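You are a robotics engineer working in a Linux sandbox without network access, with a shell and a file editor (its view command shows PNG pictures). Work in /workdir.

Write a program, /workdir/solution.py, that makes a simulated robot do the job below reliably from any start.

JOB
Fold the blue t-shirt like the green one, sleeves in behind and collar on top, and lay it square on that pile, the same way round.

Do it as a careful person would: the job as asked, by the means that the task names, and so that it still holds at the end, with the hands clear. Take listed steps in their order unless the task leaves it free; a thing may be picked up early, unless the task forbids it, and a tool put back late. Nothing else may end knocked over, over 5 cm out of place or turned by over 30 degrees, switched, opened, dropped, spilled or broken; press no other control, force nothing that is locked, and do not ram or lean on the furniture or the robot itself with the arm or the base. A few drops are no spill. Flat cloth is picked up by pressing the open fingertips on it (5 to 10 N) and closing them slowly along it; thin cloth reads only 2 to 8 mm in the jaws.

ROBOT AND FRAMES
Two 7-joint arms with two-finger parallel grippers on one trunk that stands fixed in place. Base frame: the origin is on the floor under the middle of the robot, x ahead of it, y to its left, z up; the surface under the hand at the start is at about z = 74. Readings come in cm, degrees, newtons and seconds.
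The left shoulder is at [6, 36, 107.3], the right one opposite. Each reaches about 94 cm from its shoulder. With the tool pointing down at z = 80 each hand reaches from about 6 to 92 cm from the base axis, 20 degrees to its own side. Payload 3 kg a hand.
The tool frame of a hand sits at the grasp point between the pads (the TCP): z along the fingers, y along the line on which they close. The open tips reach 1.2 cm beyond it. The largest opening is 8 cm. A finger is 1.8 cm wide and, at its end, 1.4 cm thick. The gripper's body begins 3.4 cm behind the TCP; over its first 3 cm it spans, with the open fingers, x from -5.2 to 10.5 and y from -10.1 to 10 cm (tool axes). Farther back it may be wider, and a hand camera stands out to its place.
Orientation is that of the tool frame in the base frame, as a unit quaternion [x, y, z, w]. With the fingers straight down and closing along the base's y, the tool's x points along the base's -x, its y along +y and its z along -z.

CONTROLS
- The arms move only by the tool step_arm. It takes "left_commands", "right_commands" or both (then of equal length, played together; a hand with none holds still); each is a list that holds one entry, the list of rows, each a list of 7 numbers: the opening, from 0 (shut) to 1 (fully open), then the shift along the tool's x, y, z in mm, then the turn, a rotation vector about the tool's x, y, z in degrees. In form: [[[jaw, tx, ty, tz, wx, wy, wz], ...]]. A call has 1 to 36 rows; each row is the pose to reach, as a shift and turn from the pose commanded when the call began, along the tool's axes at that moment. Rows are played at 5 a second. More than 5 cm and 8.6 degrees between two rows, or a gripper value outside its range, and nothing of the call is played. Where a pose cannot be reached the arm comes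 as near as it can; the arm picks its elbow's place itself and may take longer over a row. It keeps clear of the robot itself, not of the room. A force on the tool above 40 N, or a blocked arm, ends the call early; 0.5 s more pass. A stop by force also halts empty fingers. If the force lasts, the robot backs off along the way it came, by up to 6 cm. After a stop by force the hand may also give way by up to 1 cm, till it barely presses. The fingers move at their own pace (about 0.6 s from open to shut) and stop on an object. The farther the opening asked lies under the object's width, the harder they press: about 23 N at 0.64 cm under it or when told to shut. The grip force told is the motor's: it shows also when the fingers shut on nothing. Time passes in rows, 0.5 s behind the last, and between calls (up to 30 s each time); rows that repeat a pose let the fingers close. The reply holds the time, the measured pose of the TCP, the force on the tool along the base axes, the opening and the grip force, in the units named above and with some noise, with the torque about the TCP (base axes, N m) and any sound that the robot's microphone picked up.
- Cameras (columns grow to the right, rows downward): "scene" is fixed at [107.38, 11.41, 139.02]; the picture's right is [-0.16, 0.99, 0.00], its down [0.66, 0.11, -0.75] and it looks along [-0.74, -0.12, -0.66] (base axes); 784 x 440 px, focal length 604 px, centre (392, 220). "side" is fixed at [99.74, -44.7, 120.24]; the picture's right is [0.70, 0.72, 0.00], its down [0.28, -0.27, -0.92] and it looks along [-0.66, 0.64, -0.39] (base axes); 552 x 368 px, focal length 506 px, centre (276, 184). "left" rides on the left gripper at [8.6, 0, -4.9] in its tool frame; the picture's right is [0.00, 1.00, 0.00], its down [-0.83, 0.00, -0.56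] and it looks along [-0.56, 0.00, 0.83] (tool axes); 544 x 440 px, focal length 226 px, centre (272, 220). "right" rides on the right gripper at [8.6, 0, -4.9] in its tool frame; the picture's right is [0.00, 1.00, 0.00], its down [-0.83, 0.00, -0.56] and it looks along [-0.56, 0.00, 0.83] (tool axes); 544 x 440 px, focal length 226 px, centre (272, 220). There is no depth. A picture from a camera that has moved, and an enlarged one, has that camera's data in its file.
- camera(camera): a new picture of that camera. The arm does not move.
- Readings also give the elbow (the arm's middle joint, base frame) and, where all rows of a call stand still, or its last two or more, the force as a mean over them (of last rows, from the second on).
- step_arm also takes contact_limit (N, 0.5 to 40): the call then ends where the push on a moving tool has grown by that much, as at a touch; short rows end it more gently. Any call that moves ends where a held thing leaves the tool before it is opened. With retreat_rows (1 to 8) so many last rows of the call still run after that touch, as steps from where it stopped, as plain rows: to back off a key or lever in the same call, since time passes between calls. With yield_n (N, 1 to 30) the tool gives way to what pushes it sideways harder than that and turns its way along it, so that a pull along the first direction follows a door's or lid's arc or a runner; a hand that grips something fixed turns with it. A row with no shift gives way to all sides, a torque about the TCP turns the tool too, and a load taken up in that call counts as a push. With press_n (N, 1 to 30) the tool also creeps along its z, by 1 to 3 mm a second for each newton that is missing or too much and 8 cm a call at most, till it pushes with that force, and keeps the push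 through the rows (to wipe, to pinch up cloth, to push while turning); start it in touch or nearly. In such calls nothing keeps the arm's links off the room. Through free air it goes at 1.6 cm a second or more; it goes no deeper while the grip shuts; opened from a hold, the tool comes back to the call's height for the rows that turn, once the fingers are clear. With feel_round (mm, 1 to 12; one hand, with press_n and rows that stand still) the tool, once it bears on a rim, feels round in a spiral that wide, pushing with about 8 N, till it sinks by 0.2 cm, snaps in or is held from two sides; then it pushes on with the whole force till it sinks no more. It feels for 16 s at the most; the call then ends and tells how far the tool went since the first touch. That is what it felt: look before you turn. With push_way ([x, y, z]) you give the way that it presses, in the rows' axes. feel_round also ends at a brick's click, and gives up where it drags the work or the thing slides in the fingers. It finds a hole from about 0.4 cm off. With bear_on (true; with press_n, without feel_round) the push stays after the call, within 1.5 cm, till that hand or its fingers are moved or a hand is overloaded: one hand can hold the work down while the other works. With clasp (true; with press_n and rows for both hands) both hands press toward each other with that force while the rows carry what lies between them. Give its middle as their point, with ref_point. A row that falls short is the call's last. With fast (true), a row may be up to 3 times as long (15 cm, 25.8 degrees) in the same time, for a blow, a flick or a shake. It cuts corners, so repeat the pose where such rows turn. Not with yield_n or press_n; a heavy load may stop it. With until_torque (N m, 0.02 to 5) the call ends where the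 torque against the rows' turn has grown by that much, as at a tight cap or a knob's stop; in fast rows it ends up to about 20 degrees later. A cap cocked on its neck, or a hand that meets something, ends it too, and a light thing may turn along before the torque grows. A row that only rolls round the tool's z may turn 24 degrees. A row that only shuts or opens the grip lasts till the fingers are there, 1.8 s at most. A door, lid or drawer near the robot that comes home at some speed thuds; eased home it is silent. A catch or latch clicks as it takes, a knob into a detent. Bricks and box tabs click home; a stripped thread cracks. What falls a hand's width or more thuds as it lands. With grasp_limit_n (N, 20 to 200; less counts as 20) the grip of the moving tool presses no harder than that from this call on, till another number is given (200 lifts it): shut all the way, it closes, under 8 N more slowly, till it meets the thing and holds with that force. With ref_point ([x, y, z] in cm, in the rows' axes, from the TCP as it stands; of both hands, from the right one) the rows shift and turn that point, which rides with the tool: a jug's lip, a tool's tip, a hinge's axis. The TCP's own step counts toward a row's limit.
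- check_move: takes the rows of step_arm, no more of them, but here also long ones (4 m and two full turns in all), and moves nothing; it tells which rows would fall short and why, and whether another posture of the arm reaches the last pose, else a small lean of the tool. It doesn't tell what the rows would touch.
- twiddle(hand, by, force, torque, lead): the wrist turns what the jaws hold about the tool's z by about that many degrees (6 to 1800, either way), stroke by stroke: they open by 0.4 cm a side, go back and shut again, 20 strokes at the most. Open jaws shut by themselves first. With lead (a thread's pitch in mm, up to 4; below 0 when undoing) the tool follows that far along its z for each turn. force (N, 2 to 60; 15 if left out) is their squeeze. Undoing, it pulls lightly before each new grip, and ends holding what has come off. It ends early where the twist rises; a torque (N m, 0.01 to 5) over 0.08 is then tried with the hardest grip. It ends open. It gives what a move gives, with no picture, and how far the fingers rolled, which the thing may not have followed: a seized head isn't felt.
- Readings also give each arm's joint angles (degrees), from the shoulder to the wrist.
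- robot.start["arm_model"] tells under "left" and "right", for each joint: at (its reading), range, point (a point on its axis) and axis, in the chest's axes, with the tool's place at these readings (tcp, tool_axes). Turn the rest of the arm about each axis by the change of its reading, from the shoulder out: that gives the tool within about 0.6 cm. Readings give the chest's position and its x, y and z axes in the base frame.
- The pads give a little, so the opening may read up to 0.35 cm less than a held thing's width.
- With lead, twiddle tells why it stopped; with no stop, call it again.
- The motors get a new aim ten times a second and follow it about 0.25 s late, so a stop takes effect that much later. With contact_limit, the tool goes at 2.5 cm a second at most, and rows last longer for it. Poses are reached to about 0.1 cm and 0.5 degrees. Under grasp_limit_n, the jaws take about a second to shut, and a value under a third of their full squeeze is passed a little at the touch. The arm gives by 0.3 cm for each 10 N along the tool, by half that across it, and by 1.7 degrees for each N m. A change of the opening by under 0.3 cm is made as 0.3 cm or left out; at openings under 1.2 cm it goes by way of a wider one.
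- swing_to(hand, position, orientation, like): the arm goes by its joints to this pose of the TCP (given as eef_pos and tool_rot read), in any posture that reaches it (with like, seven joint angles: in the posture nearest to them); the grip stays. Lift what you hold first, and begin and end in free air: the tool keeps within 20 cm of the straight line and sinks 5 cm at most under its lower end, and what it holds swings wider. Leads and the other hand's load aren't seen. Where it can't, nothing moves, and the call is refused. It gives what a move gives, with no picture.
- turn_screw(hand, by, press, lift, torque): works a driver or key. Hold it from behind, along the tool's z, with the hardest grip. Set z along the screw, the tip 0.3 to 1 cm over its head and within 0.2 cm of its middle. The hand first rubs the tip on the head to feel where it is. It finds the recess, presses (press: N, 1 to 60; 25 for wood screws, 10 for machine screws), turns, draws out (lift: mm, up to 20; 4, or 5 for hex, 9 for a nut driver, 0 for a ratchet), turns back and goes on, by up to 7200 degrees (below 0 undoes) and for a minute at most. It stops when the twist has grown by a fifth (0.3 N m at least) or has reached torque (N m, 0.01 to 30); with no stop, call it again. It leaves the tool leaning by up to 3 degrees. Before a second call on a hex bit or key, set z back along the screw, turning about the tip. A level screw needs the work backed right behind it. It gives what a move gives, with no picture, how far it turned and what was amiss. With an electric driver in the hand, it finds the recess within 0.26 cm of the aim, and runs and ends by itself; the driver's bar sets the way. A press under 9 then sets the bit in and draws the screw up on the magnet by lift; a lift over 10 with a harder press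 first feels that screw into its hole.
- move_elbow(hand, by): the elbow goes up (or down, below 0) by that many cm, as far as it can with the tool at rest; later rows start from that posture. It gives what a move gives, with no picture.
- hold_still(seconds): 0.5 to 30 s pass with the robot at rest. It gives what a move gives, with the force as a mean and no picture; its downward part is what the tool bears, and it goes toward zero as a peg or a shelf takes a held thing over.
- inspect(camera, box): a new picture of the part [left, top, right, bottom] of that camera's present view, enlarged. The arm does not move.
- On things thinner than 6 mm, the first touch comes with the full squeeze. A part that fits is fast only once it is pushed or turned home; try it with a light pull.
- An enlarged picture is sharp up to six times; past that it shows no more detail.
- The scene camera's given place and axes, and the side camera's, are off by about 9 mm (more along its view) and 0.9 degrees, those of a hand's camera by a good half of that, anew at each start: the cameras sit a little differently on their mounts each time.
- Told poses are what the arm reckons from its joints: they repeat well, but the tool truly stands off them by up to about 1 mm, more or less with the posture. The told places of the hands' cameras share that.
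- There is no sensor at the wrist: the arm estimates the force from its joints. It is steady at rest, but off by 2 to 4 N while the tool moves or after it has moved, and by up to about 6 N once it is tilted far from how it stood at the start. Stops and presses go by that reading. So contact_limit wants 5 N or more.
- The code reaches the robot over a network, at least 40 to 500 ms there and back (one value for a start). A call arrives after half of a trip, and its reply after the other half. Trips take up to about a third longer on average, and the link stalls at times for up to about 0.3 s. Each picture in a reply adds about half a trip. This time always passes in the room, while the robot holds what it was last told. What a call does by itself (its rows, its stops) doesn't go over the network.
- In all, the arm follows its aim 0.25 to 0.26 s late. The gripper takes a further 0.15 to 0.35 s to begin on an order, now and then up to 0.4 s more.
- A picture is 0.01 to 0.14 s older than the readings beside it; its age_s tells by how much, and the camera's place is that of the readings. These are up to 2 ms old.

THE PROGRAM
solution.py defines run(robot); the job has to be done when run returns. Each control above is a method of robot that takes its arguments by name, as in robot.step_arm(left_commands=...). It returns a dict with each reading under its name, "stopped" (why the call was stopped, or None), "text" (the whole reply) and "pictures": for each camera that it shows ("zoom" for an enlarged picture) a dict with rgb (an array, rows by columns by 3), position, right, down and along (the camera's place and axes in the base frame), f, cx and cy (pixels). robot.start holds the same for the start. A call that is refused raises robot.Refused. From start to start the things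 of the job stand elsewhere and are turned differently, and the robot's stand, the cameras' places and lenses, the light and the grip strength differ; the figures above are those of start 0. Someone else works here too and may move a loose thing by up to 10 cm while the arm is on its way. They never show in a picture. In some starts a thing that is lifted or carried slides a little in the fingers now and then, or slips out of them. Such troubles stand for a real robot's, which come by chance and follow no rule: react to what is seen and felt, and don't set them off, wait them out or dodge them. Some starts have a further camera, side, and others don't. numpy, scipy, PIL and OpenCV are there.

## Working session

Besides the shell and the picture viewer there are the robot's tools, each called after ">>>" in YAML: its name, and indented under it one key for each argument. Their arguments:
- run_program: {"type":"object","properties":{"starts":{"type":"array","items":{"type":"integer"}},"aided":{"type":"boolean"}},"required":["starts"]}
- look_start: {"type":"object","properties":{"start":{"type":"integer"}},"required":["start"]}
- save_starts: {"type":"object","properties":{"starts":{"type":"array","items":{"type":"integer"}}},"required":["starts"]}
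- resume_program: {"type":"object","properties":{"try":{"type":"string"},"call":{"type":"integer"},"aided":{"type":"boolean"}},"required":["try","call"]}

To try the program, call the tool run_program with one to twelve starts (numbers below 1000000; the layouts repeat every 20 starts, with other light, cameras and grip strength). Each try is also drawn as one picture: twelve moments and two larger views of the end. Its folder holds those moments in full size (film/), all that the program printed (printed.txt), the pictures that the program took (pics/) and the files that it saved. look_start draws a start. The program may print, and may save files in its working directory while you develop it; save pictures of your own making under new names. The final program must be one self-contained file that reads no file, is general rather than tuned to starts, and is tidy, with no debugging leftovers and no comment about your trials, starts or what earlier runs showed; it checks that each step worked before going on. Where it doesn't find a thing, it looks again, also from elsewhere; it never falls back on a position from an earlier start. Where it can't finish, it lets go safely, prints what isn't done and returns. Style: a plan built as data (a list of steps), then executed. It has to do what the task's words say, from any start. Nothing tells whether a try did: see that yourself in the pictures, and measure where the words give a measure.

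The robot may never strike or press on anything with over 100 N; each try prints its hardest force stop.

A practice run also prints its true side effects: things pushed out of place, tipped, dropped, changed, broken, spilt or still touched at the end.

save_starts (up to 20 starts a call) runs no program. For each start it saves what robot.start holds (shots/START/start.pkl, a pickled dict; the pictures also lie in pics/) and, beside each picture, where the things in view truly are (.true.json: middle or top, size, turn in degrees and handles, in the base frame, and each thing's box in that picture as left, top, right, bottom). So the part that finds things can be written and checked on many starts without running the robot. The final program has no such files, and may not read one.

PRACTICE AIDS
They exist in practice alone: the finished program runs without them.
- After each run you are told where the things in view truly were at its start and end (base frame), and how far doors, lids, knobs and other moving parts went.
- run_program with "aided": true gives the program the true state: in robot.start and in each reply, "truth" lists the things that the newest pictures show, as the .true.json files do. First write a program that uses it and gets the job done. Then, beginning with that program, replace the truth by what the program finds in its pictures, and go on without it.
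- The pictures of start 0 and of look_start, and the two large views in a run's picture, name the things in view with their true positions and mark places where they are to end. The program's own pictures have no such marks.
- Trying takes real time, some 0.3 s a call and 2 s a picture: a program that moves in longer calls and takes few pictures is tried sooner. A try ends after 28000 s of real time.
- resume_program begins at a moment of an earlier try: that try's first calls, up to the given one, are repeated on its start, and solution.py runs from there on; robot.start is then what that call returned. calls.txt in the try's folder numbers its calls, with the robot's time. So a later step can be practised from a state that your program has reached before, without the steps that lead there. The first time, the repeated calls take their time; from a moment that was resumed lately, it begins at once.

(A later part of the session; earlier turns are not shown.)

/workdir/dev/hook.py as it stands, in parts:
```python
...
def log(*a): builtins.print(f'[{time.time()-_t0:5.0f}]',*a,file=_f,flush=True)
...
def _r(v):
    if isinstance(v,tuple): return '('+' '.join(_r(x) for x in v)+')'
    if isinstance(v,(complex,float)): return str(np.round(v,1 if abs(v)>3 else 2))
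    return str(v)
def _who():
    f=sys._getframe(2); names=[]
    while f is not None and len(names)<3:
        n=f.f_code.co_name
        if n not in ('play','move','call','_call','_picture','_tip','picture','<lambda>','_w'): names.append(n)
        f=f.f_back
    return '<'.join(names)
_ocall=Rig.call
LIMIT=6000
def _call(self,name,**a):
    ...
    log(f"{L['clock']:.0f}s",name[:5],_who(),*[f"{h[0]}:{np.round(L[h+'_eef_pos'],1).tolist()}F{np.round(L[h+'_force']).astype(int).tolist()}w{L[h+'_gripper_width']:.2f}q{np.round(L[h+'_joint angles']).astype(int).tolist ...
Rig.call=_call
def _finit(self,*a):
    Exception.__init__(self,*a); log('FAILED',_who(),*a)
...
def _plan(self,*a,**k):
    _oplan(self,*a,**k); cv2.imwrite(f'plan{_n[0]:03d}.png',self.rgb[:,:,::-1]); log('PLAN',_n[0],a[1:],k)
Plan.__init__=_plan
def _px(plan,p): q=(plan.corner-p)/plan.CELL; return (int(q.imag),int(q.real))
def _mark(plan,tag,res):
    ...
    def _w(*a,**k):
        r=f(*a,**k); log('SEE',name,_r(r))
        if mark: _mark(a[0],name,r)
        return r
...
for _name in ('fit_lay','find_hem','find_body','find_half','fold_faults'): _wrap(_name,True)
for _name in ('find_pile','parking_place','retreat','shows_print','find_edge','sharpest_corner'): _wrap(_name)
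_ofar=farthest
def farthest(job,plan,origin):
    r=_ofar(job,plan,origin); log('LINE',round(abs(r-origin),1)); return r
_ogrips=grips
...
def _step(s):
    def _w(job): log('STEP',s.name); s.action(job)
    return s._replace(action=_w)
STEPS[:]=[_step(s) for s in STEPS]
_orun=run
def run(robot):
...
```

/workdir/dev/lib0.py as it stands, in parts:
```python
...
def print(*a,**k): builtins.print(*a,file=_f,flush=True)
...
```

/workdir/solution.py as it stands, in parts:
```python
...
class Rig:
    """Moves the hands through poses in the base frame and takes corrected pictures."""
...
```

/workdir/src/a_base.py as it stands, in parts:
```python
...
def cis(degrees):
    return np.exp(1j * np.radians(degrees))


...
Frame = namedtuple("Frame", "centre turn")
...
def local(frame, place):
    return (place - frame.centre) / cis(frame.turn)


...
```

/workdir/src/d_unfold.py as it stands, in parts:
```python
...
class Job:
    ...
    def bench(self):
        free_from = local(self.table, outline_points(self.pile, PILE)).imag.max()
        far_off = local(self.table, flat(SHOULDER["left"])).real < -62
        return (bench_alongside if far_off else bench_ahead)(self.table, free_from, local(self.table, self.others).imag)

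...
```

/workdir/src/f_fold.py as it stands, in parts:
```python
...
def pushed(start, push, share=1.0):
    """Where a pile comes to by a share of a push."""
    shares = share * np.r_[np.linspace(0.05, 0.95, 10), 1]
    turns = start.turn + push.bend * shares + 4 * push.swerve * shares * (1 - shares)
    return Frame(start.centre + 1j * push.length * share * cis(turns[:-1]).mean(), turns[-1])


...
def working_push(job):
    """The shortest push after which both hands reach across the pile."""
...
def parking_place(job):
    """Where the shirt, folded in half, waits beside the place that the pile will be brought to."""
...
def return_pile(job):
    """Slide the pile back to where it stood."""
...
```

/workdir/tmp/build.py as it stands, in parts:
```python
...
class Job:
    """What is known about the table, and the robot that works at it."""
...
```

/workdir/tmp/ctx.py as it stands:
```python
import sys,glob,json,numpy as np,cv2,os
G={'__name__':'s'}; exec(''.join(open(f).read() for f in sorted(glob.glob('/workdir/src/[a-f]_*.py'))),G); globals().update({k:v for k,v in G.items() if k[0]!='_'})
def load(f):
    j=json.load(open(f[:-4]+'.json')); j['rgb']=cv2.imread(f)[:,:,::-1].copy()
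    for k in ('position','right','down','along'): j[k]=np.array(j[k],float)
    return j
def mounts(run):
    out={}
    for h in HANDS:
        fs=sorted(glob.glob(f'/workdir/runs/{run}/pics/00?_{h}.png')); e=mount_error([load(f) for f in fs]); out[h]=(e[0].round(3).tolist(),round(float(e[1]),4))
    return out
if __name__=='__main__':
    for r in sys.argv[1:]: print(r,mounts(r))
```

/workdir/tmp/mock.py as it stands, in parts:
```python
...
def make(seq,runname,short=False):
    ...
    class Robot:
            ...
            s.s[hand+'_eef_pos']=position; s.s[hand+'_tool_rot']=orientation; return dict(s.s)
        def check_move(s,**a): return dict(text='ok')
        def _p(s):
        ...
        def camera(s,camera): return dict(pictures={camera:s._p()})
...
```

```bash
cd /workdir; python - <<'E'
s=open('dev/hook.py').read()
s=s.replace("def _px(plan,p): q=(plan.corner-p)/plan.CELL; return (int(q.imag),int(q.real))","def _px(plan,p): q=local(plan.grid,p)/plan.CELL; return (int(q.imag),int(q.real))")
s=s.replace("'find_edge'","'find_table','working_push'")
s=s.replace("def farthest(job,plan,origin):\n    r=_ofar(job,plan,origin)","def farthest(plan,origin):\n    r=_ofar(plan,origin)")
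s=s.replace("log('PLAN',_n[0],a[1:],k)","log('PLAN',_n[0],_r(tuple(a[1:])),k)")
s=s.replace("def _w(job): log('STEP',s.name); s.action(job)","def _w(job):\n        log('STEP',s.name)\n        if job.pile is not None: pickle.dump(dict(table=tuple(job.table),pile=tuple(job.pile),home=job.home and tuple(job.home),others=job.others,collar=job.collar,mount=job.rig.mount),open(f'state{_n[0]:03d}.pkl','wb')); log('BENCH',_r(tuple(job.bench.frame)),job.bench.length,job.bench.lines)\n        s.action(job)")
open('dev/hook.py','w').write(s)
s=open('tmp/mock.py').read()
s=s.replace("        def check_move(s,**a)","        def hold_still(s,seconds): return dict(s.s)\n        def check_move(s,**a)")
open('tmp/mock.py','w').write(s)
E
cat src/[a-f]_*.py dev/hook.py > tmp/devbuild.py; rm -f /tmp/mockrun/log.txt; time python tmp/mock.py /workdir/tmp/devbuild.py 2>&1 | cut -c1-170 | head -150
```

```text
[    0] STEP look over the table
[    2] STEP draw the shirt out by two opposite corners
[    3] STEP lay it out by its shoulders
[    3] STEP lay it out by its hem with the print up
[    3] SEE shows_print False
[    3] FAILED see_body<run<run the shirt does not lie flat with its print up
[    3] SEE retreat 2
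[    3] STEP lay it out by its shoulders
[    3] STEP lay it out by its hem with the print up
[    4] STEP fold it in half
[    4] STEP bring the pile within reach of both hands
[    4] STEP lay the shirt on the pile with the sleeves behind
[    4] SEE fold_faults []
[    4] STEP put the pile back
[    4] END

Not done: lay the shirt on the pile with the sleeves behind (the shirt does not lie neatly on the pile: its front does not show).
[    0] STEP look over the table
[    1] STEP draw the shirt out by two opposite corners
[    2] STEP lay it out by its shoulders
[    2] STEP lay it out by its hem with the print up
[    2] SEE shows_print True
[    2] STEP fold it in half
[    2] STEP bring the pile within reach of both hands
[    2] STEP lay the shirt on the pile with the sleeves behind
[    2] SEE fold_faults ['its front does not show']
[    2] FAILED see_neat<run<run the shirt does not lie neatly on the pile: its front does not show
[    2] SEE retreat 6
[    2] STEP lay the shirt on the pile with the sleeves behind
[    2] SEE fold_faults ['its front does not show']
[    2] FAILED see_neat<run<run the shirt does not lie neatly on the pile: its front does not show
[    3] SEE retreat 1
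[    3] STEP draw the shirt out by two opposite corners
[    3] STEP lay it out by its shoulders
[    4] STEP lay it out by its hem with the print up
[    4] SEE shows_print True
[    4] STEP fold it in half
[    4] STEP bring the pile within reach of both hands
[    4] STEP lay the shirt on the pile with the sleeves behind
[    4] SEE fold_faults ['its front does not show']
[    4] FAILED see_neat<run<run the shirt does not lie neatly on the pile: its front does not show
[    4] SEE retreat 6
[    4] STEP lay the shirt on the pile with the sleeves behind
[    4] SEE fold_faults ['its front does not show']
[    4] FAILED see_neat<run<run the shirt does not lie neatly on the pile: its front does not show
[    4] SEE retreat 1
[    4] STEP draw the shirt out by two opposite corners
[    5] STEP lay it out by its shoulders
[    6] STEP lay it out by its hem with the print up
[    6] SEE shows_print True
[    6] STEP fold it in half
[    6] STEP bring the pile within reach of both hands
[    6] STEP lay the shirt on the pile with the sleeves behind
[    6] SEE fold_faults ['its front does not show']
[    6] FAILED see_neat<run<run the shirt does not lie neatly on the pile: its front does not show
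[    6] SEE retreat 6
[    6] STEP lay the shirt on the pile with the sleeves behind
[    6] SEE fold_faults ['its front does not show']
[    6] FAILED see_neat<run<run the shirt does not lie neatly on the pile: its front does not show
[    6] SEE retreat 1
[    6] STEP draw the shirt out by two opposite corners
[    7] STEP lay it out by its shoulders
[    7] STEP lay it out by its hem with the print up
[    8] SEE shows_print True
[    8] STEP fold it in half
[    8] STEP bring the pile within reach of both hands
[    8] STEP lay the shirt on the pile with the sleeves behind
[    8] SEE fold_faults ['its front does not show']
[    8] FAILED see_neat<run<run the shirt does not lie neatly on the pile: its front does not show
[    8] SEE retreat 6
[    8] STEP lay the shirt on the pile with the sleeves behind
[    8] SEE fold_faults ['its front does not show']
[    8] FAILED see_neat<run<run the shirt does not lie neatly on the pile: its front does not show
[    8] SEE retreat 1
[    8] STEP draw the shirt out by two opposite corners
[    9] STEP lay it out by its shoulders
[    9] STEP lay it out by its hem with the print up
[    9] SEE shows_print True
[    9] STEP fold it in half
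[    9] STEP bring the pile within reach of both hands
[    9] STEP lay the shirt on the pile with the sleeves behind
[    9] SEE fold_faults ['its front does not show']
[    9] FAILED see_neat<run<run the shirt does not lie neatly on the pile: its front does not show
[    9] SEE retreat 6
[    9] STEP lay the shirt on the pile with the sleeves behind
[    9] SEE fold_faults ['its front does not show']
[    9] FAILED see_neat<run<run the shirt does not lie neatly on the pile: its front does not show
[   10] SEE retreat 1
[   10] STEP draw the shirt out by two opposite corners
[   11] STEP lay it out by its shoulders
[   11] STEP lay it out by its hem with the print up
[   11] SEE shows_print True
[   11] STEP fold it in half
[   11] STEP bring the pile within reach of both hands
[   11] STEP lay the shirt on the pile with the sleeves behind
[   11] SEE fold_faults ['its front does not show']
[   11] FAILED see_neat<run<run the shirt does not lie neatly on the pile: its front does not show
[   12] SEE retreat 6
[   12] STEP lay the shirt on the pile with the sleeves behind
[   12] SEE fold_faults ['its front does not show']
[   12] FAILED see_neat<run<run the shirt does not lie neatly on the pile: its front does not show
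[   12] SEE retreat 1
[   12] STEP draw the shirt out by two opposite corners
[   13] STEP lay it out by its shoulders
[   13] STEP lay it out by its hem with the print up
[   13] SEE shows_print True
[   13] STEP fold it in half
[   13] STEP bring the pile within reach of both hands
[   13] STEP lay the shirt on the pile with the sleeves behind
[   14] SEE fold_faults ['its front does not show']
[   14] FAILED see_neat<run<run the shirt does not lie neatly on the pile: its front does not show
[   14] SEE retreat 6
[   14] STEP lay the shirt on the pile with the sleeves behind
[   14] SEE fold_faults ['its front does not show']
[   14] FAILED see_neat<run<run the shirt does not lie neatly on the pile: its front does not show
[   14] SEE retreat 1
[   14] STEP draw the shirt out by two opposite corners
[   15] STEP lay it out by its shoulders
[   15] STEP lay it out by its hem with the print up
[   15] SEE shows_print True
[   15] STEP fold it in half
[   15] STEP bring the pile within reach of both hands
[   15] STEP lay the shirt on the pile with the sleeves behind
[   16] SEE fold_faults ['its front does not show']
[   16] FAILED see_neat<run<run the shirt does not lie neatly on the pile: its front does not show
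[   16] SEE retreat 6
[   16] STEP lay the shirt on the pile with the sleeves behind
[   16] SEE fold_faults ['its front does not show']
[   16] FAILED see_neat<run<run the shirt does not lie neatly on the pile: its front does not show
[   16] SEE retreat 1
[   16] STEP draw the shirt out by two opposite corners
[   17] STEP lay it out by its shoulders
[   17] STEP lay it out by its hem with the print up
[   17] SEE shows_print True
[   17] STEP fold it in half
[   17] STEP bring the pile within reach of both hands
[   18] STEP lay the shirt on the pile with the sleeves behind
[   18] SEE fold_faults ['its front does not show']
[   18] FAILED see_neat<run<run the shirt does not lie neatly on the pile: its front does not show
[   18] END

real	0m22.512s
user	0m22.033s
sys	0m0.603s
```

```bash
cd /workdir; cat > tmp/geo.py <<'E'
exec(open('/workdir/tmp/ctx.py').read().split("if __name__")[0])
import pickle,types
class R:
    class Refused(Exception): pass
for n in range(20):
    st=pickle.load(open(f'/workdir/shots/{n}/start.pkl','rb')); r=R(); r.start=st
    things={}
    for f in glob.glob(f'/workdir/shots/{n}/pics/*.true.json'):
        for t in json.load(open(f))['things']: things[t['name']]=t
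    g=things['folded green t-shirt']
    job=Job(r); job.pile=Frame(complex(*g['centre'][:2]),g['yaw']+90)
    job.table=Frame(56 if n in(3,10,15) else 51,0) if n!=11 else Frame(51*cis(-45),-45)
    p=working_push(job); e=pushed(job.pile,p)
    out=[]
    for c in (0,-180):
        job.collar=c; k=parking_place(job); out.append((np.round(k.centre,1),k.turn))
    home=job.pile; job.home=home; job.pile=e
    got=[]
    G['push_pile']=lambda j,push: got.append(push)
    return_pile(job)
    b=pushed(e,got[0]) if got else e
    print(n,'pile',home.centre,home.turn,'push',np.round(p,1),'->',np.round(e.centre,1),round(e.turn),out,'back',np.round(got,1).tolist(),round(abs(b.centre-home.centre),1),round(b.turn-home.turn), [k for k in things if 'shirt' not in k])
E
python tmp/geo.py
```

```text
0 pile (67.4-37j) -6.0 push [11. -4.  0.] -> (68.9-26.1j) -10 [(np.complex128(65.5+5.9j), 0), (np.complex128(65.5+5.9j), -180)] back [[-11.0, 4.0, -0.0]] 0.0 0 []
1 pile (69.9-35.4j) 24.0 push [ 12.  -26.4   0. ] -> (67.7-23.7j) -2 [(np.complex128(65.5+8.3j), 0), (np.complex128(65.5+8.3j), -180)] back [[-12.0, 26.4, -0.0]] 0.0 0 ['wooden peg', 'tub']
2 pile (69.6-34.8j) 3.0 push [ 10. -13.   0.] -> (70.2-24.8j) -10 [(np.complex128(65.5+7.2j), 0), (np.complex128(65.5+7.2j), -180)] back [[-10.0, 13.0, 0.0]] 0.0 0 ['wooden peg', 'tub']
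3 pile (73.4-36.4j) 8.0 push [ 14. -18.   0.] -> (73.6-22.5j) -10 [(np.complex128(70.5+9.5j), 0), (np.complex128(69+9.5j), -180)] back [[-14.0, 18.0, 0.0]] 0.0 0 ['tub']
4 pile (69.4-30j) -10.0 push [5. 0. 0.] -> (70.3-25.1j) -10 [(np.complex128(65.5+6.9j), 0), (np.complex128(65.5+6.9j), -180)] back [[-5.0, 0.0, 0.0]] 0.0 0 []
5 pile (66.4-16.7j) -2.0 push [ 0. -0.  0.] -> (66.4-16.7j) -2 [(np.complex128(65.5+15.3j), 0), (np.complex128(65.5+15.3j), -180)] back [] 0.0 0 []
6 pile (69.8-34.1j) 7.0 push [  9. -17.   0.] -> (70-25.1j) -10 [(np.complex128(65.5+6.9j), 0), (np.complex128(65.5+6.9j), -180)] back [[-9.0, 17.0, -0.0]] 0.0 0 ['tub']
7 pile (69.6-36.1j) 8.0 push [ 11. -18.   0.] -> (69.8-25.1j) -10 [(np.complex128(65.5+6.9j), 0), (np.complex128(65.5+6.9j), -180)] back [[-11.0, 18.0, 0.0]] 0.0 0 ['wooden peg']
8 pile (71.2-30.7j) -11.0 push [7. 1. 0.] -> (72.5-23.8j) -10 [(np.complex128(65.5+8.2j), 0), (np.complex128(65.5+8.2j), -180)] back [[-7.0, -1.0, 0.0]] 0.0 0 ['tub']
9 pile (68.8-48.3j) -16.0 push [27.  6.  0.] -> (74.9-22j) -10 [(np.complex128(65.5+10j), 0), (np.complex128(65.5+10j), -180)] back [[-27.0, -6.0, 0.0]] 0.0 0 ['tub']
10 pile (73.4-30.9j) 4.0 push [  8. -14.   0.] -> (73.8-22.9j) -10 [(np.complex128(70.5+9.1j), 0), (np.complex128(69+9.1j), -180)] back [[-8.0, 14.0, -0.0]] 0.0 0 []
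11 pile (21.7-77.9j) -29.0 push [ 34. -26.   5.] -> (42.7-51.6j) -55 [(np.complex128(58.5-33.4j), -135), (np.complex128(58.5-33.4j), -135)] back [[-34.0, 28.1, 2.9]] 0.2 2 []
12 pile (68.9-34.9j) -24.0 push [12. 14.  0.] -> (72.4-23.5j) -10 [(np.complex128(65.5+8.5j), 0), (np.complex128(65.5+8.5j), -180)] back [[-12.0, -14.0, 0.0]] 0.0 0 []
13 pile (70.1-36.2j) -12.0 push [13.  2.  0.] -> (72.6-23.4j) -10 [(np.complex128(65.5+8.6j), 0), (np.complex128(65.5+8.6j), -180)] back [[-13.0, -2.0, 0.0]] 0.0 0 []
14 pile (70.7-34.8j) -1.0 push [11. -9.  0.] -> (71.8-23.9j) -10 [(np.complex128(65.5+8.1j), 0), (np.complex128(65.5+8.1j), -180)] back [[-11.0, 9.0, 0.0]] 0.0 0 []
15 pile (72.8-34.4j) 0.0 push [ 12. -10.   0.] -> (73.8-22.5j) -10 [(np.complex128(70.5+9.5j), 0), (np.complex128(69+9.5j), -180)] back [[-12.0, 10.0, 0.0]] 0.0 0 []
16 pile (69.8-43.5j) 10.0 push [ 18. -20.   0.] -> (69.8-25.6j) -10 [(np.complex128(65.5+6.4j), 0), (np.complex128(65.5+6.4j), -180)] back [[-18.0, 20.0, 0.0]] 0.0 0 []
17 pile (65.8-22.6j) -3.0 push [ 0. -0.  0.] -> (65.8-22.6j) -3 [(np.complex128(65.5+9.4j), 0), (np.complex128(65.5+9.4j), -180)] back [] 0.0 0 ['wooden peg']
18 pile (68.8-36.2j) 15.0 push [ 11.  -24.2   0. ] -> (68.2-25.3j) -9 [(np.complex128(65.5+6.7j), 0), (np.complex128(65.5+6.7j), -180)] back [[-11.0, 24.2, -0.0]] 0.0 0 ['wooden peg']
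19 pile (68.9-44.9j) 21.0 push [ 18. -31.   0.] -> (67.2-27.2j) -10 [(np.complex128(65.5+4.8j), 0), (np.complex128(65.5+4.8j), -180)] back [[-18.0, 31.0, -0.0]] 0.0 0 ['tub', 'wooden peg']
```

```bash
cd /workdir; python - <<'E'
s=open('dev/hook.py').read()
s=s.replace("Rig.call=_call\n","""    who=_who(); slanted=_job and _job[0].table.turn<-20
    if name!='swing_to' and (who.startswith(('lay_on_pile','release<lay_on_pile')) or slanted and who.startswith(('carry_stretched','lay_in_line','fold_in_half','take_tuck_line','push_pile'))):
        for cam in ('scene','side'):
            if cam in self.robot.start['pictures']:
                _m[0]+=1; cv2.imwrite(f'film{_m[0]:03d}_{cam}.jpg',self.robot.camera(camera=cam)['pictures'][cam]['rgb'][:,:,::-1]); log('FILM',_m[0],cam)
_m=[0]; _job=[]
_ojob=Job.__init__
def _jinit(self,r): _ojob(self,r); _job.append(self)
Job.__init__=_jinit
Rig.call=_call
""")
s=s.replace("LIMIT=6000","LIMIT=5400")
open('dev/hook.py','w').write(s)
E
cat src/[a-f]_*.py dev/hook.py > solution.py; python -c "
G={'__name__':'s'}
import os; os.chdir('/tmp/mockrun'); exec(open('/workdir/solution.py').read(),G); print('ok')"; sed -n 10,32p dev/hook.py; rm -rf src_039; cp -r src src_039
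```

```text
ok
    return str(v)
def _who():
    f=sys._getframe(2); names=[]
    while f is not None and len(names)<3:
        n=f.f_code.co_name
        if n not in ('play','move','call','_call','_picture','_tip','picture','<lambda>','_w'): names.append(n)
        f=f.f_back
    return '<'.join(names)
_ocall=Rig.call
LIMIT=5400
def _call(self,name,**a):
    if time.time()-_t0>LIMIT: raise RuntimeError("wall limit")
    _ocall(self,name,**a)
    L=self.state
    log(f"{L['clock']:.0f}s",name[:5],_who(),*[f"{h[0]}:{np.round(L[h+'_eef_pos'],1).tolist()}F{np.round(L[h+'_force']).astype(int).tolist()}w{L[h+'_gripper_width']:.2f}q{np.round(L[h+'_joint angles']).astype(int).tolist()}".replace(' ','') for h in HANDS if h+'_commands' in a or a.get('hand')==h], L['stopped'] or '', *[l[:160] for l in L['text'].split('\n') if ':' not in l[:45] and 'joints allow' not in l])
    who=_who(); slanted=_job and _job[0].table.turn<-20
    if name!='swing_to' and (who.startswith(('lay_on_pile','release<lay_on_pile')) or slanted and who.startswith(('carry_stretched','lay_in_line','fold_in_half','take_tuck_line','push_pile'))):
        for cam in ('scene','side'):
            if cam in self.robot.start['pictures']:
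                _m[0]+=1; cv2.imwrite(f'film{_m[0]:03d}_{cam}.jpg',self.robot.camera(camera=cam)['pictures'][cam]['rgb'][:,:,::-1]); log('FILM',_m[0],cam)
_m=[0]; _job=[]
_ojob=Job.__init__
def _jinit(self,r): _ojob(self,r); _job.append(self)
```

View /workdir/runs/038_start11/pics/000_side.png

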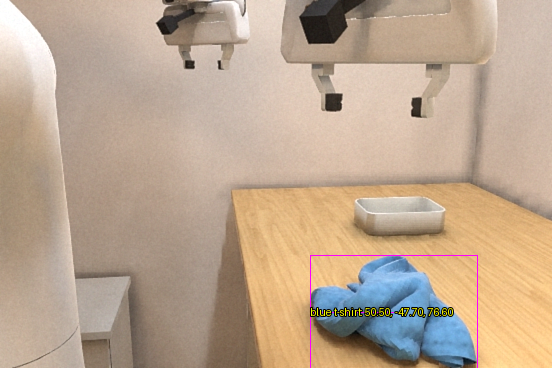

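```bash
cd /workdir; sed -i 's/^LIMIT=.*/LIMIT=1300/' dev/hook.py; cat src/[a-f]_*.py dev/hook.py > solution.py
```

```text
(no output)
```

>>> run_program:
  starts: [11,31,51]

```text
start 11: the program ran to its end; ended at 226 s after 122 calls; force stops 0; side effects: wh tee is still touched; picture: runs/039_start11/film.png
truly, at the start (base frame, cm): blue t-shirt middle [50.5, -47.7, 76.6], its own corners (two of the hem, then the upper outer ends) [[50.6, -49.6, 74.1], [54.4, -44.1, 74.1], [56.8, -40.6, 74.5], [46.5, -56.8, 74.1]], the middle of its top edge [60.9, -42.9, 74.1], 24% lying open; folded green t-shirt middle [21.7, -77.9, 77.1], turned -119.0 degrees; folded grey t-shirt middle [23.2, -77.7, 75.0], turned -122.0 degrees
truly, at the end (base frame, cm): blue t-shirt middle [67.6, -32.0, 75.3], its own corners (two of the hem, then the upper outer ends) [[87.4, -47.0, 75.7], [62.2, -38.9, 77.2], [62.3, -10.4, 74.8], [59.2, -50.2, 75.1]], the middle of its top edge [53.1, -29.3, 74.2], 59% lying open; tub middle [88.7, -31.5, 76.5], turned -135.0 degrees; wooden peg middle [40.7, -86.6, 74.8], turned -55.0 degrees

start 31: the program ran to its end; ended at 226 s after 119 calls; force stops 0; side effects: wh tee is still touched; picture: runs/039_start31/film.png
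truly, at the start (base frame, cm): blue t-shirt middle [50.4, -47.7, 76.6], its own corners (two of the hem, then the upper outer ends) [[50.6, -49.6, 74.1], [54.4, -44.1, 74.1], [56.8, -40.7, 74.5], [46.5, -56.8, 74.1]], the middle of its top edge [60.9, -42.9, 74.1], 24% lying open; folded green t-shirt middle [21.6, -77.9, 77.1], turned -119.0 degrees; folded grey t-shirt middle [23.1, -77.7, 75.0], turned -122.0 degrees; wooden peg middle [40.6, -86.6, 74.8], turned -55.0 degrees
truly, at the end (base frame, cm): blue t-shirt middle [56.7, -41.3, 111.1], its own corners (two of the hem, then the upper outer ends) [[48.8, -27.7, 92.2], [65.0, -51.8, 90.1], [69.6, -58.9, 119.6], [43.7, -26.4, 121.9]], the middle of its top edge [53.2, -44.5, 115.3], 19% lying open

start 51: the program ran to its end; ended at 222 s after 119 calls; force stops 0; side effects: wh tee is still touched; picture: runs/039_start51/film.png
truly, at the start (base frame, cm): blue t-shirt middle [50.4, -47.7, 76.6], its own corners (two of the hem, then the upper outer ends) [[50.6, -49.6, 74.1], [54.4, -44.1, 74.1], [56.8, -40.7, 74.5], [46.5, -56.8, 74.1]], the middle of its top edge [60.9, -42.9, 74.1], 24% lying open
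truly, at the end (base frame, cm): blue t-shirt middle [56.9, -43.0, 110.5], its own corners (two of the hem, then the upper outer ends) [[43.3, -28.2, 118.9], [48.6, -36.5, 104.4], [70.7, -59.1, 119.5], [49.7, -36.5, 92.8]], the middle of its top edge [65.1, -54.0, 103.0], 22% lying open
```

```bash
cd /workdir; python tmp/sum.py 039; for s in 11 31 51; do echo; grep -E "STEP|FAILED|BENCH|SEE|GRIP|LINE|leant|short" runs/039_start$s/log.txt | grep -v working_push | cut -c1-220; done
```

```text
039_start11 tr.42 tr.42 tr.41 >39 tr.44 tr.44 tr.26 >49 >50 tl.36 tl.36 tl.34 tr.36 tr.36 tr.00 tr.97 tr.97 tr.00 tr.56 tr.56 tr.00 tr.06 FAIL(the fingers did not catch the cloth) tr.39 tr.39 tr.36 >47 >49 tl.33 tl.33 tl.59 tr.36 tr.36 tr.41 [fit12 0.24] Sl.50/r.40 Sl.30/r.40 Sl.37/r.36 [ 1300] Traceback (most r [ 1300] END
039_start31 tr.40 tr.40 tr.48 >35 tr.37 tr.37 tr.44 >38 tr.40 tr.40 tr.41 >43 >46 tl.40 tl.40 tl.63 tr.37 tr.37 tr.37 FAIL(a hand fell short of its pose) FAIL(a hand fell short of its pose) tr.37 tr.37 tr.37 >45 >48 tl.51 tl.51 tl.44 tr.40 tr.40 tr.41 [ 1320] Traceback (most r [ 1320] END
039_start51 tr.45 tr.45 tr.34 >40 tr.42 tr.42 tr.48 >37 tr.35 tr.35 tr.37 >44 >47 tl.45 tl.45 tl.62 tr.42 tr.42 tr.51 FAIL(a hand fell short of its pose) tr.45 tr.45 tr.35 >44 >46 tl.45 tl.45 tl.38 tr.40 tr.40 tr.42 [ 1315] Traceback (most r [ 1315] END

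[    0] STEP look over the table
[    8] SEE find_table ((36.5-36.5j) -45)
[    8] SEE find_pile None
[   16] SEE find_pile ((22.2-78.4j) -30.0)
[   24] STEP draw the shirt out by two opposite corners
[   24] BENCH ((50.1-48.8j) 39) 33 {'left': array([50.4-43.8j, 73.8-17.6j]), 'right': array([52.5-75.6j, 60.3-21.1j])}
[   24] SEE sharpest_corner (61.6-38.9j)
[   24] GRIP right 4.3 (60.2-42.9j) -3
[  205] LINE 39.2
[  205] GRIP right 4.5 (55.6-57.6j) -85
[  394] LINE 49.2
[  394] LINE 50.5
[  394] GRIP left 4.2 (58.6-23.2j) -46
[  456] GRIP right 2.6 (48.8-66.9j) 67
[  633] FAILED take<take_tip<draw_out the fingers did not catch the cloth
[  739] SEE find_pile ((22.2-78.4j) -29.0)
[  743] SEE retreat 1
[  743] STEP draw the shirt out by two opposite corners
[  743] BENCH ((50.1-48.8j) 39) 33 {'left': array([50.4-43.8j, 73.8-17.6j]), 'right': array([52.5-75.6j, 60.3-21.1j])}
[  743] SEE sharpest_corner (61.8-50.5j)
[  743] GRIP right 4.0 (61.5-46.6j) -15
[  855] LINE 47.4
[  855] LINE 48.8
[  855] GRIP left 4.3 (58.6-23.2j) -46
[  889] GRIP right 4.4 (61.5-64.4j) -31
[ 1212] SEE fit_lay ((((96-28.4j) -178.0) ((76.9-25.8j) 38.8)) 0.24)
[ 1212] STEP lay it out by its shoulders
[ 1212] BENCH ((50.1-48.8j) 39) 33 {'left': array([50.4-43.8j, 73.8-17.6j]), 'right': array([52.5-75.6j, 60.3-21.1j])}
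[ 1212] GRIP left 4.3 (59.4-18.1j) -30
[ 1212] GRIP right 0.3 (60.3-47.8j) 18

[    0] STEP look over the table
[    9] SEE find_table ((36.2-36.2j) -45)
[    9] SEE find_pile None
[   18] SEE find_pile ((22.1-78.1j) -29.5)
[   26] STEP draw the shirt out by two opposite corners
[   26] BENCH ((49.8-48.5j) 39) 33 {'left': array([50.1-43.5j, 73.5-17.3j]), 'right': array([52.3-75.3j, 60. -20.9j])}
[   26] SEE sharpest_corner (61.1-38.5j)
[   26] GRIP right 4.3 (57.9-40.3j) -258
[  251] LINE 34.8
[  251] GRIP right 4.1 (48.1-49.3j) -23
[  418] LINE 38.1
[  418] GRIP right 4.1 (55.8-55.2j) -84
[  554] LINE 43.1
[  554] LINE 46.4
[  554] GRIP left 4.3 (59.1-21.3j) -44
[  625] GRIP right 4.1 (55.3-59.9j) -45
[  764] 137s step_ carry_stretched<lay_forward<draw_out l:[32.2,-37.6,121.4]F[1,1,-1]w0.59q[46,41,50,56,-45,76,92] r:[55.7,-68.7,121.6]F[-1,-1,1]w0.37q[-52,1,17,98,6,73,-40]  left hand out of reach, approached as far as 
[  768] FAILED carry_stretched<lay_forward<draw_out a hand fell short of its pose
[  780] 140s step_ let_go<run<run l:[32.4,-37.6,124.3]F[1,2,0]w4.81q[44,54,78,44,-72,90,93]  left hand out of reach, approached as far as the arm can: row 2 (row 2: the arm would meet the other arm; short by 1.0 cm and 0
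[  780] FAILED let_go<run<run a hand fell short of its pose
[  864] SEE find_pile ((22.2-78.1j) -28.5)
[  868] SEE retreat 1
[  868] STEP draw the shirt out by two opposite corners
[  868] BENCH ((49.8-48.5j) 39) 33 {'left': array([50.1-43.5j, 73.5-17.3j]), 'right': array([52.3-75.3j, 60. -20.9j])}
[  868] SEE sharpest_corner (49.7-65.2j)
[  868] GRIP right 4.1 (50.2-61.6j) 11
[ 1075] LINE 44.9
[ 1075] LINE 48.1
[ 1075] GRIP left 4.6 (59.6-21.7j) -15
[ 1158] GRIP right 3.8 (64.2-62j) -27

[    0] STEP look over the table
[   10] SEE find_table ((36.1-36.1j) -45)
[   10] SEE find_pile None
[   18] SEE find_pile ((22-77.9j) -29.5)
[   26] STEP draw the shirt out by two opposite corners
[   26] BENCH ((49.1-48.9j) 39) 33 {'left': array([50. -43.3j, 73.3-17.2j]), 'right': array([52.1-75.2j, 59.9-20.7j])}
[   26] SEE sharpest_corner (61.1-38.3j)
[   26] GRIP right 4.1 (60-42.2j) -2
[  215] LINE 39.9
[  215] GRIP right 4.1 (52.9-56.9j) -88
[  392] LINE 37.2
[  392] GRIP right 3.5 (48.3-53.1j) 49
[  569] LINE 43.8
[  569] LINE 47.0
[  569] GRIP left 3.4 (61.8-20.8j) -59
[  663] GRIP right 4.0 (61-60.7j) -28
[  788] 137s step_ carry_stretched<lay_forward<draw_out l:[31.2,-37.8,121.5]F[1,0,0]w0.61q[52,37,36,57,-35,73,90] r:[55.6,-69.5,121.7]F[2,0,1]w0.50q[-81,2,46,97,5,74,-40]  left hand out of reach, approached as far as the
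[  792] FAILED carry_stretched<lay_forward<draw_out a hand fell short of its pose
[  810] 140s step_ let_go<run<run l:[25.9,-30.8,125.6]F[-1,0,1]w4.83q[29,23,60,79,-36,72,96]  left hand out of reach, approached as far as the arm can: row 5 (row 5: the arm would meet the other arm; short by 1.4 cm and 
[  922] SEE find_pile ((22.1-77.9j) -29.0)
[  926] SEE retreat 1
[  926] STEP draw the shirt out by two opposite corners
[  926] BENCH ((49.1-48.9j) 39) 33 {'left': array([50. -43.3j, 73.3-17.2j]), 'right': array([52.1-75.2j, 59.9-20.7j])}
[  926] SEE sharpest_corner (44.4-41.3j)
[  926] GRIP right 4.3 (48.3-42.9j) 37
[ 1158] LINE 43.5
[ 1158] LINE 46.5
[ 1158] GRIP left 4.0 (60.1-21.7j) -44
[ 1215] GRIP right 2.8 (58.9-62j) -88
```

View /workdir/runs/039_start11/film.png

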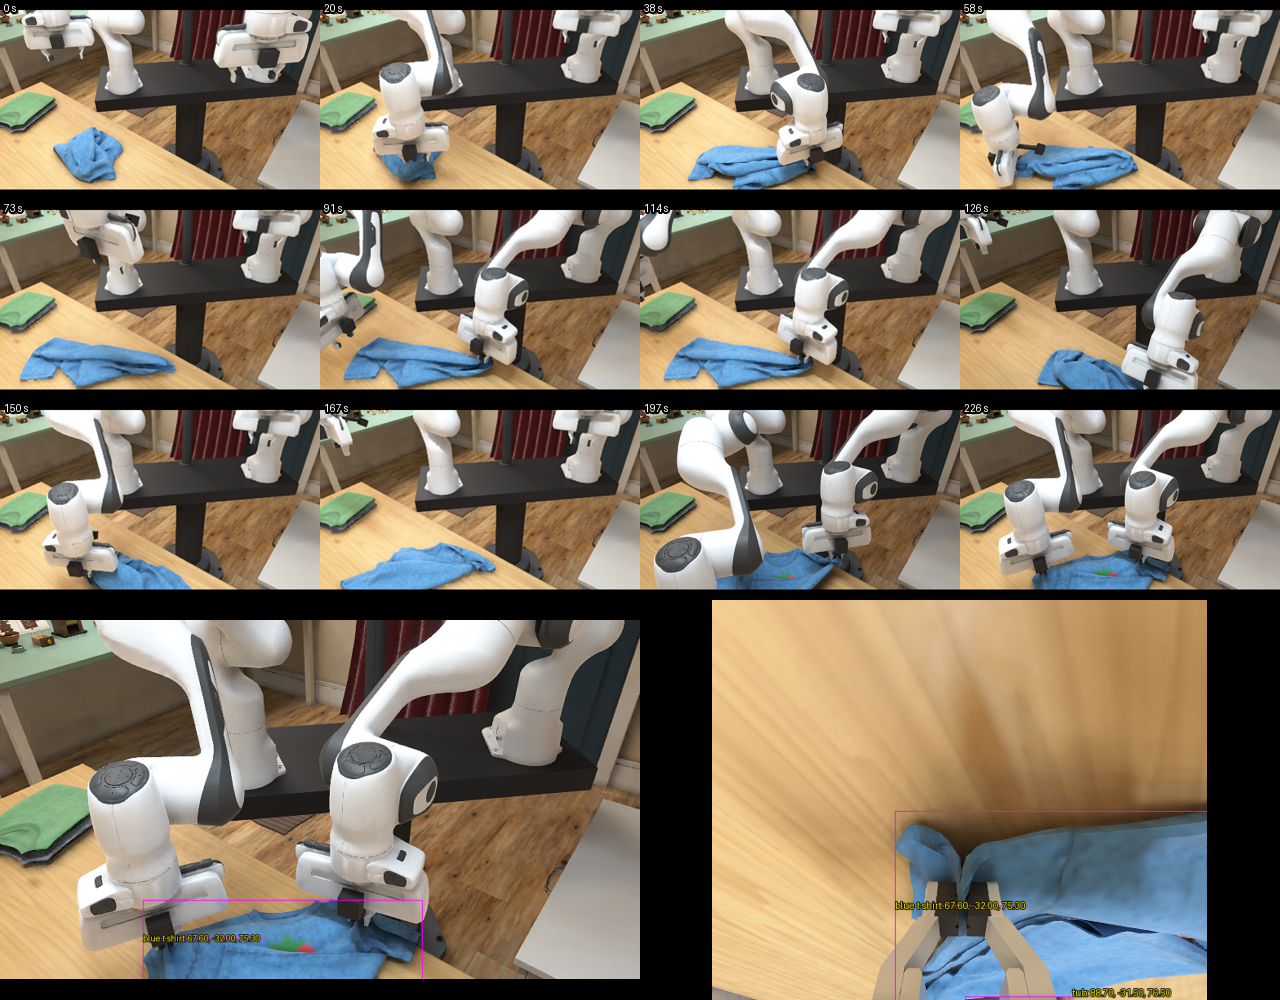

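```bash
cd /workdir; ls runs/039_start11; sed -n '/\[  889\]/,$p' runs/039_start11/log.txt | grep -v -E "PLAN|PIC" | cut -c1-250 | head -60; grep -h "out of reach" runs/039_start*/log.txt | cut -c1-400; cat tmp/v.py
```

```text
calls.txt
film
film.png
film001_scene.jpg
film002_side.jpg
film003_scene.jpg
film004_side.jpg
film005_scene.jpg
film006_side.jpg
film007_scene.jpg
film008_side.jpg
film009_scene.jpg
film010_side.jpg
film011_scene.jpg
film012_side.jpg
film013_scene.jpg
film014_side.jpg
film015_scene.jpg
film016_side.jpg
film017_scene.jpg
film018_side.jpg
film019_scene.jpg
film020_side.jpg
log.txt
p001.pkl
p002.pkl
p003.pkl
p004.pkl
p005.pkl
p006.pkl
p007.pkl
p008.pkl
p009.pkl
p010.pkl
p011.pkl
p012.pkl
pics
plan002.png
plan003.png
plan004.png
plan005.png
plan006.png
plan007.png
plan008.png
plan009.png
plan010.png
plan011.png
plan012.png
printed.txt
see012.png
solution.py
state005.pkl
state010.pkl
state012.pkl
[  889] 176s step_ take<take_tip<draw_out l:[58.6,-23.2,78.4]F[1,0,-3]w0.59q[44,62,6,67,-9,41,7] 
[  889] GRIP right 4.4 (61.5-64.4j) -31
[  915] 180s swing swing<approach<take_tip r:[61.6,-64.5,94.0]F[1,-1,-1]w7.96q[-59,26,35,109,-19,51,16] 
[  929] 181s step_ take<take_tip<draw_out r:[61.5,-64.4,83.0]F[0,0,0]w4.36q[-55,37,29,109,-27,40,21] 
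[  948] 183s step_ take<take_tip<draw_out r:[61.6,-64.3,76.7]F[-1,0,-1]w4.36q[-51,44,24,107,-30,35,23] 
[  992] 186s step_ pinch<take<take_tip r:[61.7,-64.3,75.5]F[1,0,8]w0.41q[-50,46,24,106,-31,34,24] 
[ 1004] 187s step_ take<take_tip<draw_out r:[61.4,-64.4,78.5]F[1,-1,-1]w0.41q[-52,42,25,108,-28,36,22] 
[ 1044] 190s step_ carry_stretched<lay_forward<draw_out l:[45.0,-26.5,121.5]F[2,-1,-2]w0.58q[62,31,-2,56,-8,83,64] r:[70.7,-58.6,121.6]F[-1,0,0]w0.38q[-55,24,46,75,-14,78,-15] 
[ 1047] FILM 17 scene
[ 1050] FILM 18 side
[ 1160] 197s step_ carry_stretched<lay_forward<draw_out l:[61.1,-13.2,80.5]F[0,0,-1]w0.58q[34,51,12,83,-24,42,61] r:[87.0,-45.4,80.6]F[0,1,-1]w0.38q[-22,70,28,54,-30,52,0] 
[ 1163] FILM 19 scene
[ 1166] FILM 20 side
[ 1201] 200s step_ release<set_down<draw_out l:[61.3,-13.2,87.0]F[0,1,-1]w4.80q[33,45,12,84,-22,47,60] r:[86.9,-45.5,87.1]F[-1,-1,-2]w4.84q[-23,63,28,57,-28,56,0] 
[ 1205] 203s swing swing<rest<look l:[37.2,13.4,106.0]F[2,0,-1]w4.80q[35,-28,1,148,1,60,-1] 
[ 1208] 206s swing swing<look<locate_shirt r:[59.4,-34.9,112.1]F[1,-2,1]w4.84q[-17,0,15,110,7,77,42] 
[ 1210] 207s step_ swing<look<locate_shirt r:[59.4,-34.8,112.1]F[1,-2,1]w8.00q[-17,0,15,110,7,77,42] 
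[ 1212] SEE fit_lay ((((96-28.4j) -178.0) ((76.9-25.8j) 38.8)) 0.24)
[ 1212] STEP lay it out by its shoulders
[ 1212] BENCH ((50.1-48.8j) 39) 33 {'left': array([50.4-43.8j, 73.8-17.6j]), 'right': array([52.5-75.6j, 60.3-21.1j])}
[ 1212] GRIP left 4.3 (59.4-18.1j) -30
[ 1212] GRIP right 0.3 (60.3-47.8j) 18
[ 1216] 210s swing swing<approach<lay_by_shoulders r:[60.2,-47.8,94.0]F[0,0,2]w8.00q[-24,11,11,125,-3,44,-28] 
[ 1219] 214s swing swing<approach<lay_by_shoulders l:[59.4,-18.2,94.0]F[1,1,0]w4.80q[43,47,3,66,-2,66,17] 
[ 1221] 215s step_ take<lay_by_shoulders<run l:[59.5,-18.1,83.0]F[1,0,-1]w4.50q[43,56,3,68,-3,56,17] r:[60.3,-47.9,83.1]F[0,0,-1]w4.40q[-22,24,9,126,-8,30,-24] 
[ 1231] 217s step_ take<lay_by_shoulders<run l:[59.5,-18.1,75.8]F[0,0,0]w4.30q[44,64,3,64,-3,52,17] r:[60.2,-47.9,75.9]F[1,0,1]w4.40q[-20,34,6,124,-10,23,-23] 
[ 1291] 225s step_ pinch<take<lay_by_shoulders l:[59.6,-18.2,75.5]F[1,0,8]w0.37q[44,65,3,63,-3,52,17] r:[60.4,-48.0,75.5]F[-1,0,8]w0.37q[-19,35,6,123,-10,22,-22] 
[ 1300] 226s step_ take<lay_by_shoulders<run l:[59.3,-18.0,78.4]F[1,0,-2]w0.37q[43,60,3,67,-3,53,17] r:[60.2,-47.8,78.6]F[0,1,-2]w0.36q[-20,30,7,125,-9,25,-23] 
[ 1300] Traceback (most recent call last):
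  File "solution.py", line 1427, in run
    try: _orun(robot)
         ~~~~~^^^^^^^
  File "solution.py", line 1319, in run
    step.action(job)
    ~~~~~~~~~~~^^^^^
  File "solution.py", line 1422, in _w
    s.action(job)
    ~~~~~~~~^^^^^
  File "solution.py", line 959, in lay_by_shoulders
    lay_forward(job, abs(left[:, None] - right).min(), [(min(33, job.bench.length), 7, 10)])
    ~~~~~~~~~~~^^^^^^^^^^^^^^^^^^^^^^^^^^^^^^^^^^^^^^^^^^^^^^^^^^^^^^^^^^^^^^^^^^^^^^^^^^^^^
  File "solution.py", line 878, in lay_forward
    carry_stretched(job, span, [first], across)
    ~~~~~~~~~~~~~~~^^^^^^^^^^^^^^^^^^^^^^^^^^^^
  File "solution.py", line 871, in carry_stretched
    job.rig.move(ways, step)
    ~~~~~~~~~~~~^^^^^^^^^^^^
  File "solution.py", line 194, in move
    self.play(tracks, **options)
    ~~~~~~~~~^^^^^^^^^^^^^^^^^^^
  File "solution.py", line 160, in play
    self.call("step_arm", **rows, **options)
    ~~~~~~~~~^^^^^^^^^^^^^^^^^^^^^^^^^^^^^^^
  File "solution.py", line 1354, in _call
    if time.time()-_t0>LIMIT: raise RuntimeError("wall limit")
                              ^^^^^^^^^^^^^^^^^^^^^^^^^^^^^^^^
RuntimeError: wall limit

[ 1300] END
[  764] 137s step_ carry_stretched<lay_forward<draw_out l:[32.2,-37.6,121.4]F[1,1,-1]w0.59q[46,41,50,56,-45,76,92] r:[55.7,-68.7,121.6]F[-1,-1,1]w0.37q[-52,1,17,98,6,73,-40]  left hand out of reach, approached as far as the arm can: row 5 (row 5: the arm would meet the other arm; short by 1.2 cm and 1.0 degrees)
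[  780] 140s step_ let_go<run<run l:[32.4,-37.6,124.3]F[1,2,0]w4.81q[44,54,78,44,-72,90,93]  left hand out of reach, approached as far as the arm can: row 2 (row 2: the arm would meet the other arm; short by 1.0 cm and 0.0 degrees)
[  788] 137s step_ carry_stretched<lay_forward<draw_out l:[31.2,-37.8,121.5]F[1,0,0]w0.61q[52,37,36,57,-35,73,90] r:[55.6,-69.5,121.7]F[2,0,1]w0.50q[-81,2,46,97,5,74,-40]  left hand out of reach, approached as far as the arm can: row 5 (row 5: the arm would meet the other arm; short by 1.0 cm and 1.0 degrees)
[  810] 140s step_ let_go<run<run l:[25.9,-30.8,125.6]F[-1,0,1]w4.83q[29,23,60,79,-36,72,96]  left hand out of reach, approached as far as the arm can: row 5 (row 5: the arm would meet the other arm; short by 1.4 cm and 0.0 degrees)
import sys,cv2,numpy as np
# v.py ncol scale files...
n=int(sys.argv[1]); sc=float(sys.argv[2]); ims=[]
for f in sys.argv[3:]:
    a=cv2.imread(f)
    if a is None: print('missing',f); continue
    a=cv2.resize(a,None,fx=sc,fy=sc,interpolation=cv2.INTER_CUBIC if sc>1 else cv2.INTER_AREA)
    cv2.putText(a,'/'.join(f.split('/')[-2:]),(3,14),0,0.45,(0,255,255),1); ims.append(a)
H=max(a.shape[0] for a in ims); W=max(a.shape[1] for a in ims)
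m=np.zeros((H*((len(ims)+n-1)//n),W*n,3),np.uint8)
for i,a in enumerate(ims): m[i//n*H:i//n*H+a.shape[0],i%n*W:i%n*W+a.shape[1]]=a
cv2.imwrite('/workdir/tmp/v.jpg',m,[1,88]); print(m.shape)
```

```bash
cd /workdir; r=runs/039_start11; python tmp/v.py 3 1 $r/plan003.png $r/plan004.png $r/plan005.png $r/plan006.png $r/plan007.png $r/plan008.png $r/plan010.png $r/plan011.png $r/see012.png; grep -v -E "PLAN|PIC|FILM" $r/log.txt | sed -n '/\[  456\]/,/\[  633\]/p' | cut -c1-200
```

```text
(780, 1200, 3)
[  456] 86s step_ take<take_tip<draw_out l:[58.5,-23.1,78.4]F[1,0,-2]w0.34q[45,62,5,68,-6,41,6] 
[  456] GRIP right 2.6 (48.8-66.9j) 67
[  483] 89s swing swing<approach<take_tip r:[48.8,-66.9,94.0]F[-1,-2,1]w7.96q[-42,7,6,131,-1,42,-102] 
[  492] 90s step_ take<take_tip<draw_out r:[48.8,-66.9,83.1]F[-1,0,2]w4.36q[-41,21,5,132,-4,28,-100] 
[  500] 92s step_ take<take_tip<draw_out r:[48.8,-67.0,76.6]F[0,0,2]w4.36q[-40,30,4,130,-5,20,-100] 
[  518] 95s step_ pinch<take<take_tip r:[48.8,-67.0,75.3]F[0,-1,2]w0.00q[-40,32,4,129,-6,19,-99] 
[  524] 96s step_ take<take_tip<draw_out r:[48.8,-66.9,79.0]F[1,-1,-1]w0.00q[-41,27,5,131,-5,23,-100] 
[  536] 97s step_ take<take_tip<draw_out r:[48.9,-66.9,78.9]F[0,-1,-1]w4.97q[-41,27,5,130,-5,23,-100] 
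[  541] 98s step_ take<take_tip<draw_out r:[48.8,-67.0,76.6]F[2,0,1]w4.97q[-41,30,4,130,-6,20,-99] 
[  561] 102s step_ pinch<take<take_tip r:[48.9,-67.0,75.2]F[-1,2,10]w0.00q[-40,32,4,129,-6,19,-99] 
[  568] 102s step_ take<take_tip<draw_out r:[48.8,-66.9,78.7]F[-1,-1,0]w0.00q[-41,27,5,131,-5,23,-99] 
[  577] 104s step_ take<take_tip<draw_out r:[48.8,-66.9,78.7]F[0,0,-1]w5.56q[-42,27,5,131,-5,23,-99] 
[  583] 105s step_ take<take_tip<draw_out r:[48.8,-67.0,76.4]F[0,-1,1]w5.56q[-41,31,4,129,-6,20,-99] 
[  597] 107s step_ pinch<take<take_tip r:[48.8,-66.9,75.2]F[-2,1,10]w0.00q[-41,32,4,129,-6,19,-98] 
[  607] 109s step_ take<take_tip<draw_out r:[48.8,-66.9,78.6]F[0,0,0]w0.00q[-42,27,5,130,-6,23,-99] 
[  618] 110s step_ take<take_tip<draw_out r:[48.8,-66.9,78.6]F[1,-2,-2]w6.06q[-42,27,5,130,-6,23,-99] 
[  633] 112s step_ release<take<take_tip r:[48.8,-66.9,86.6]F[0,-1,-1]w3.96q[-43,16,7,132,-3,32,-101] 
```

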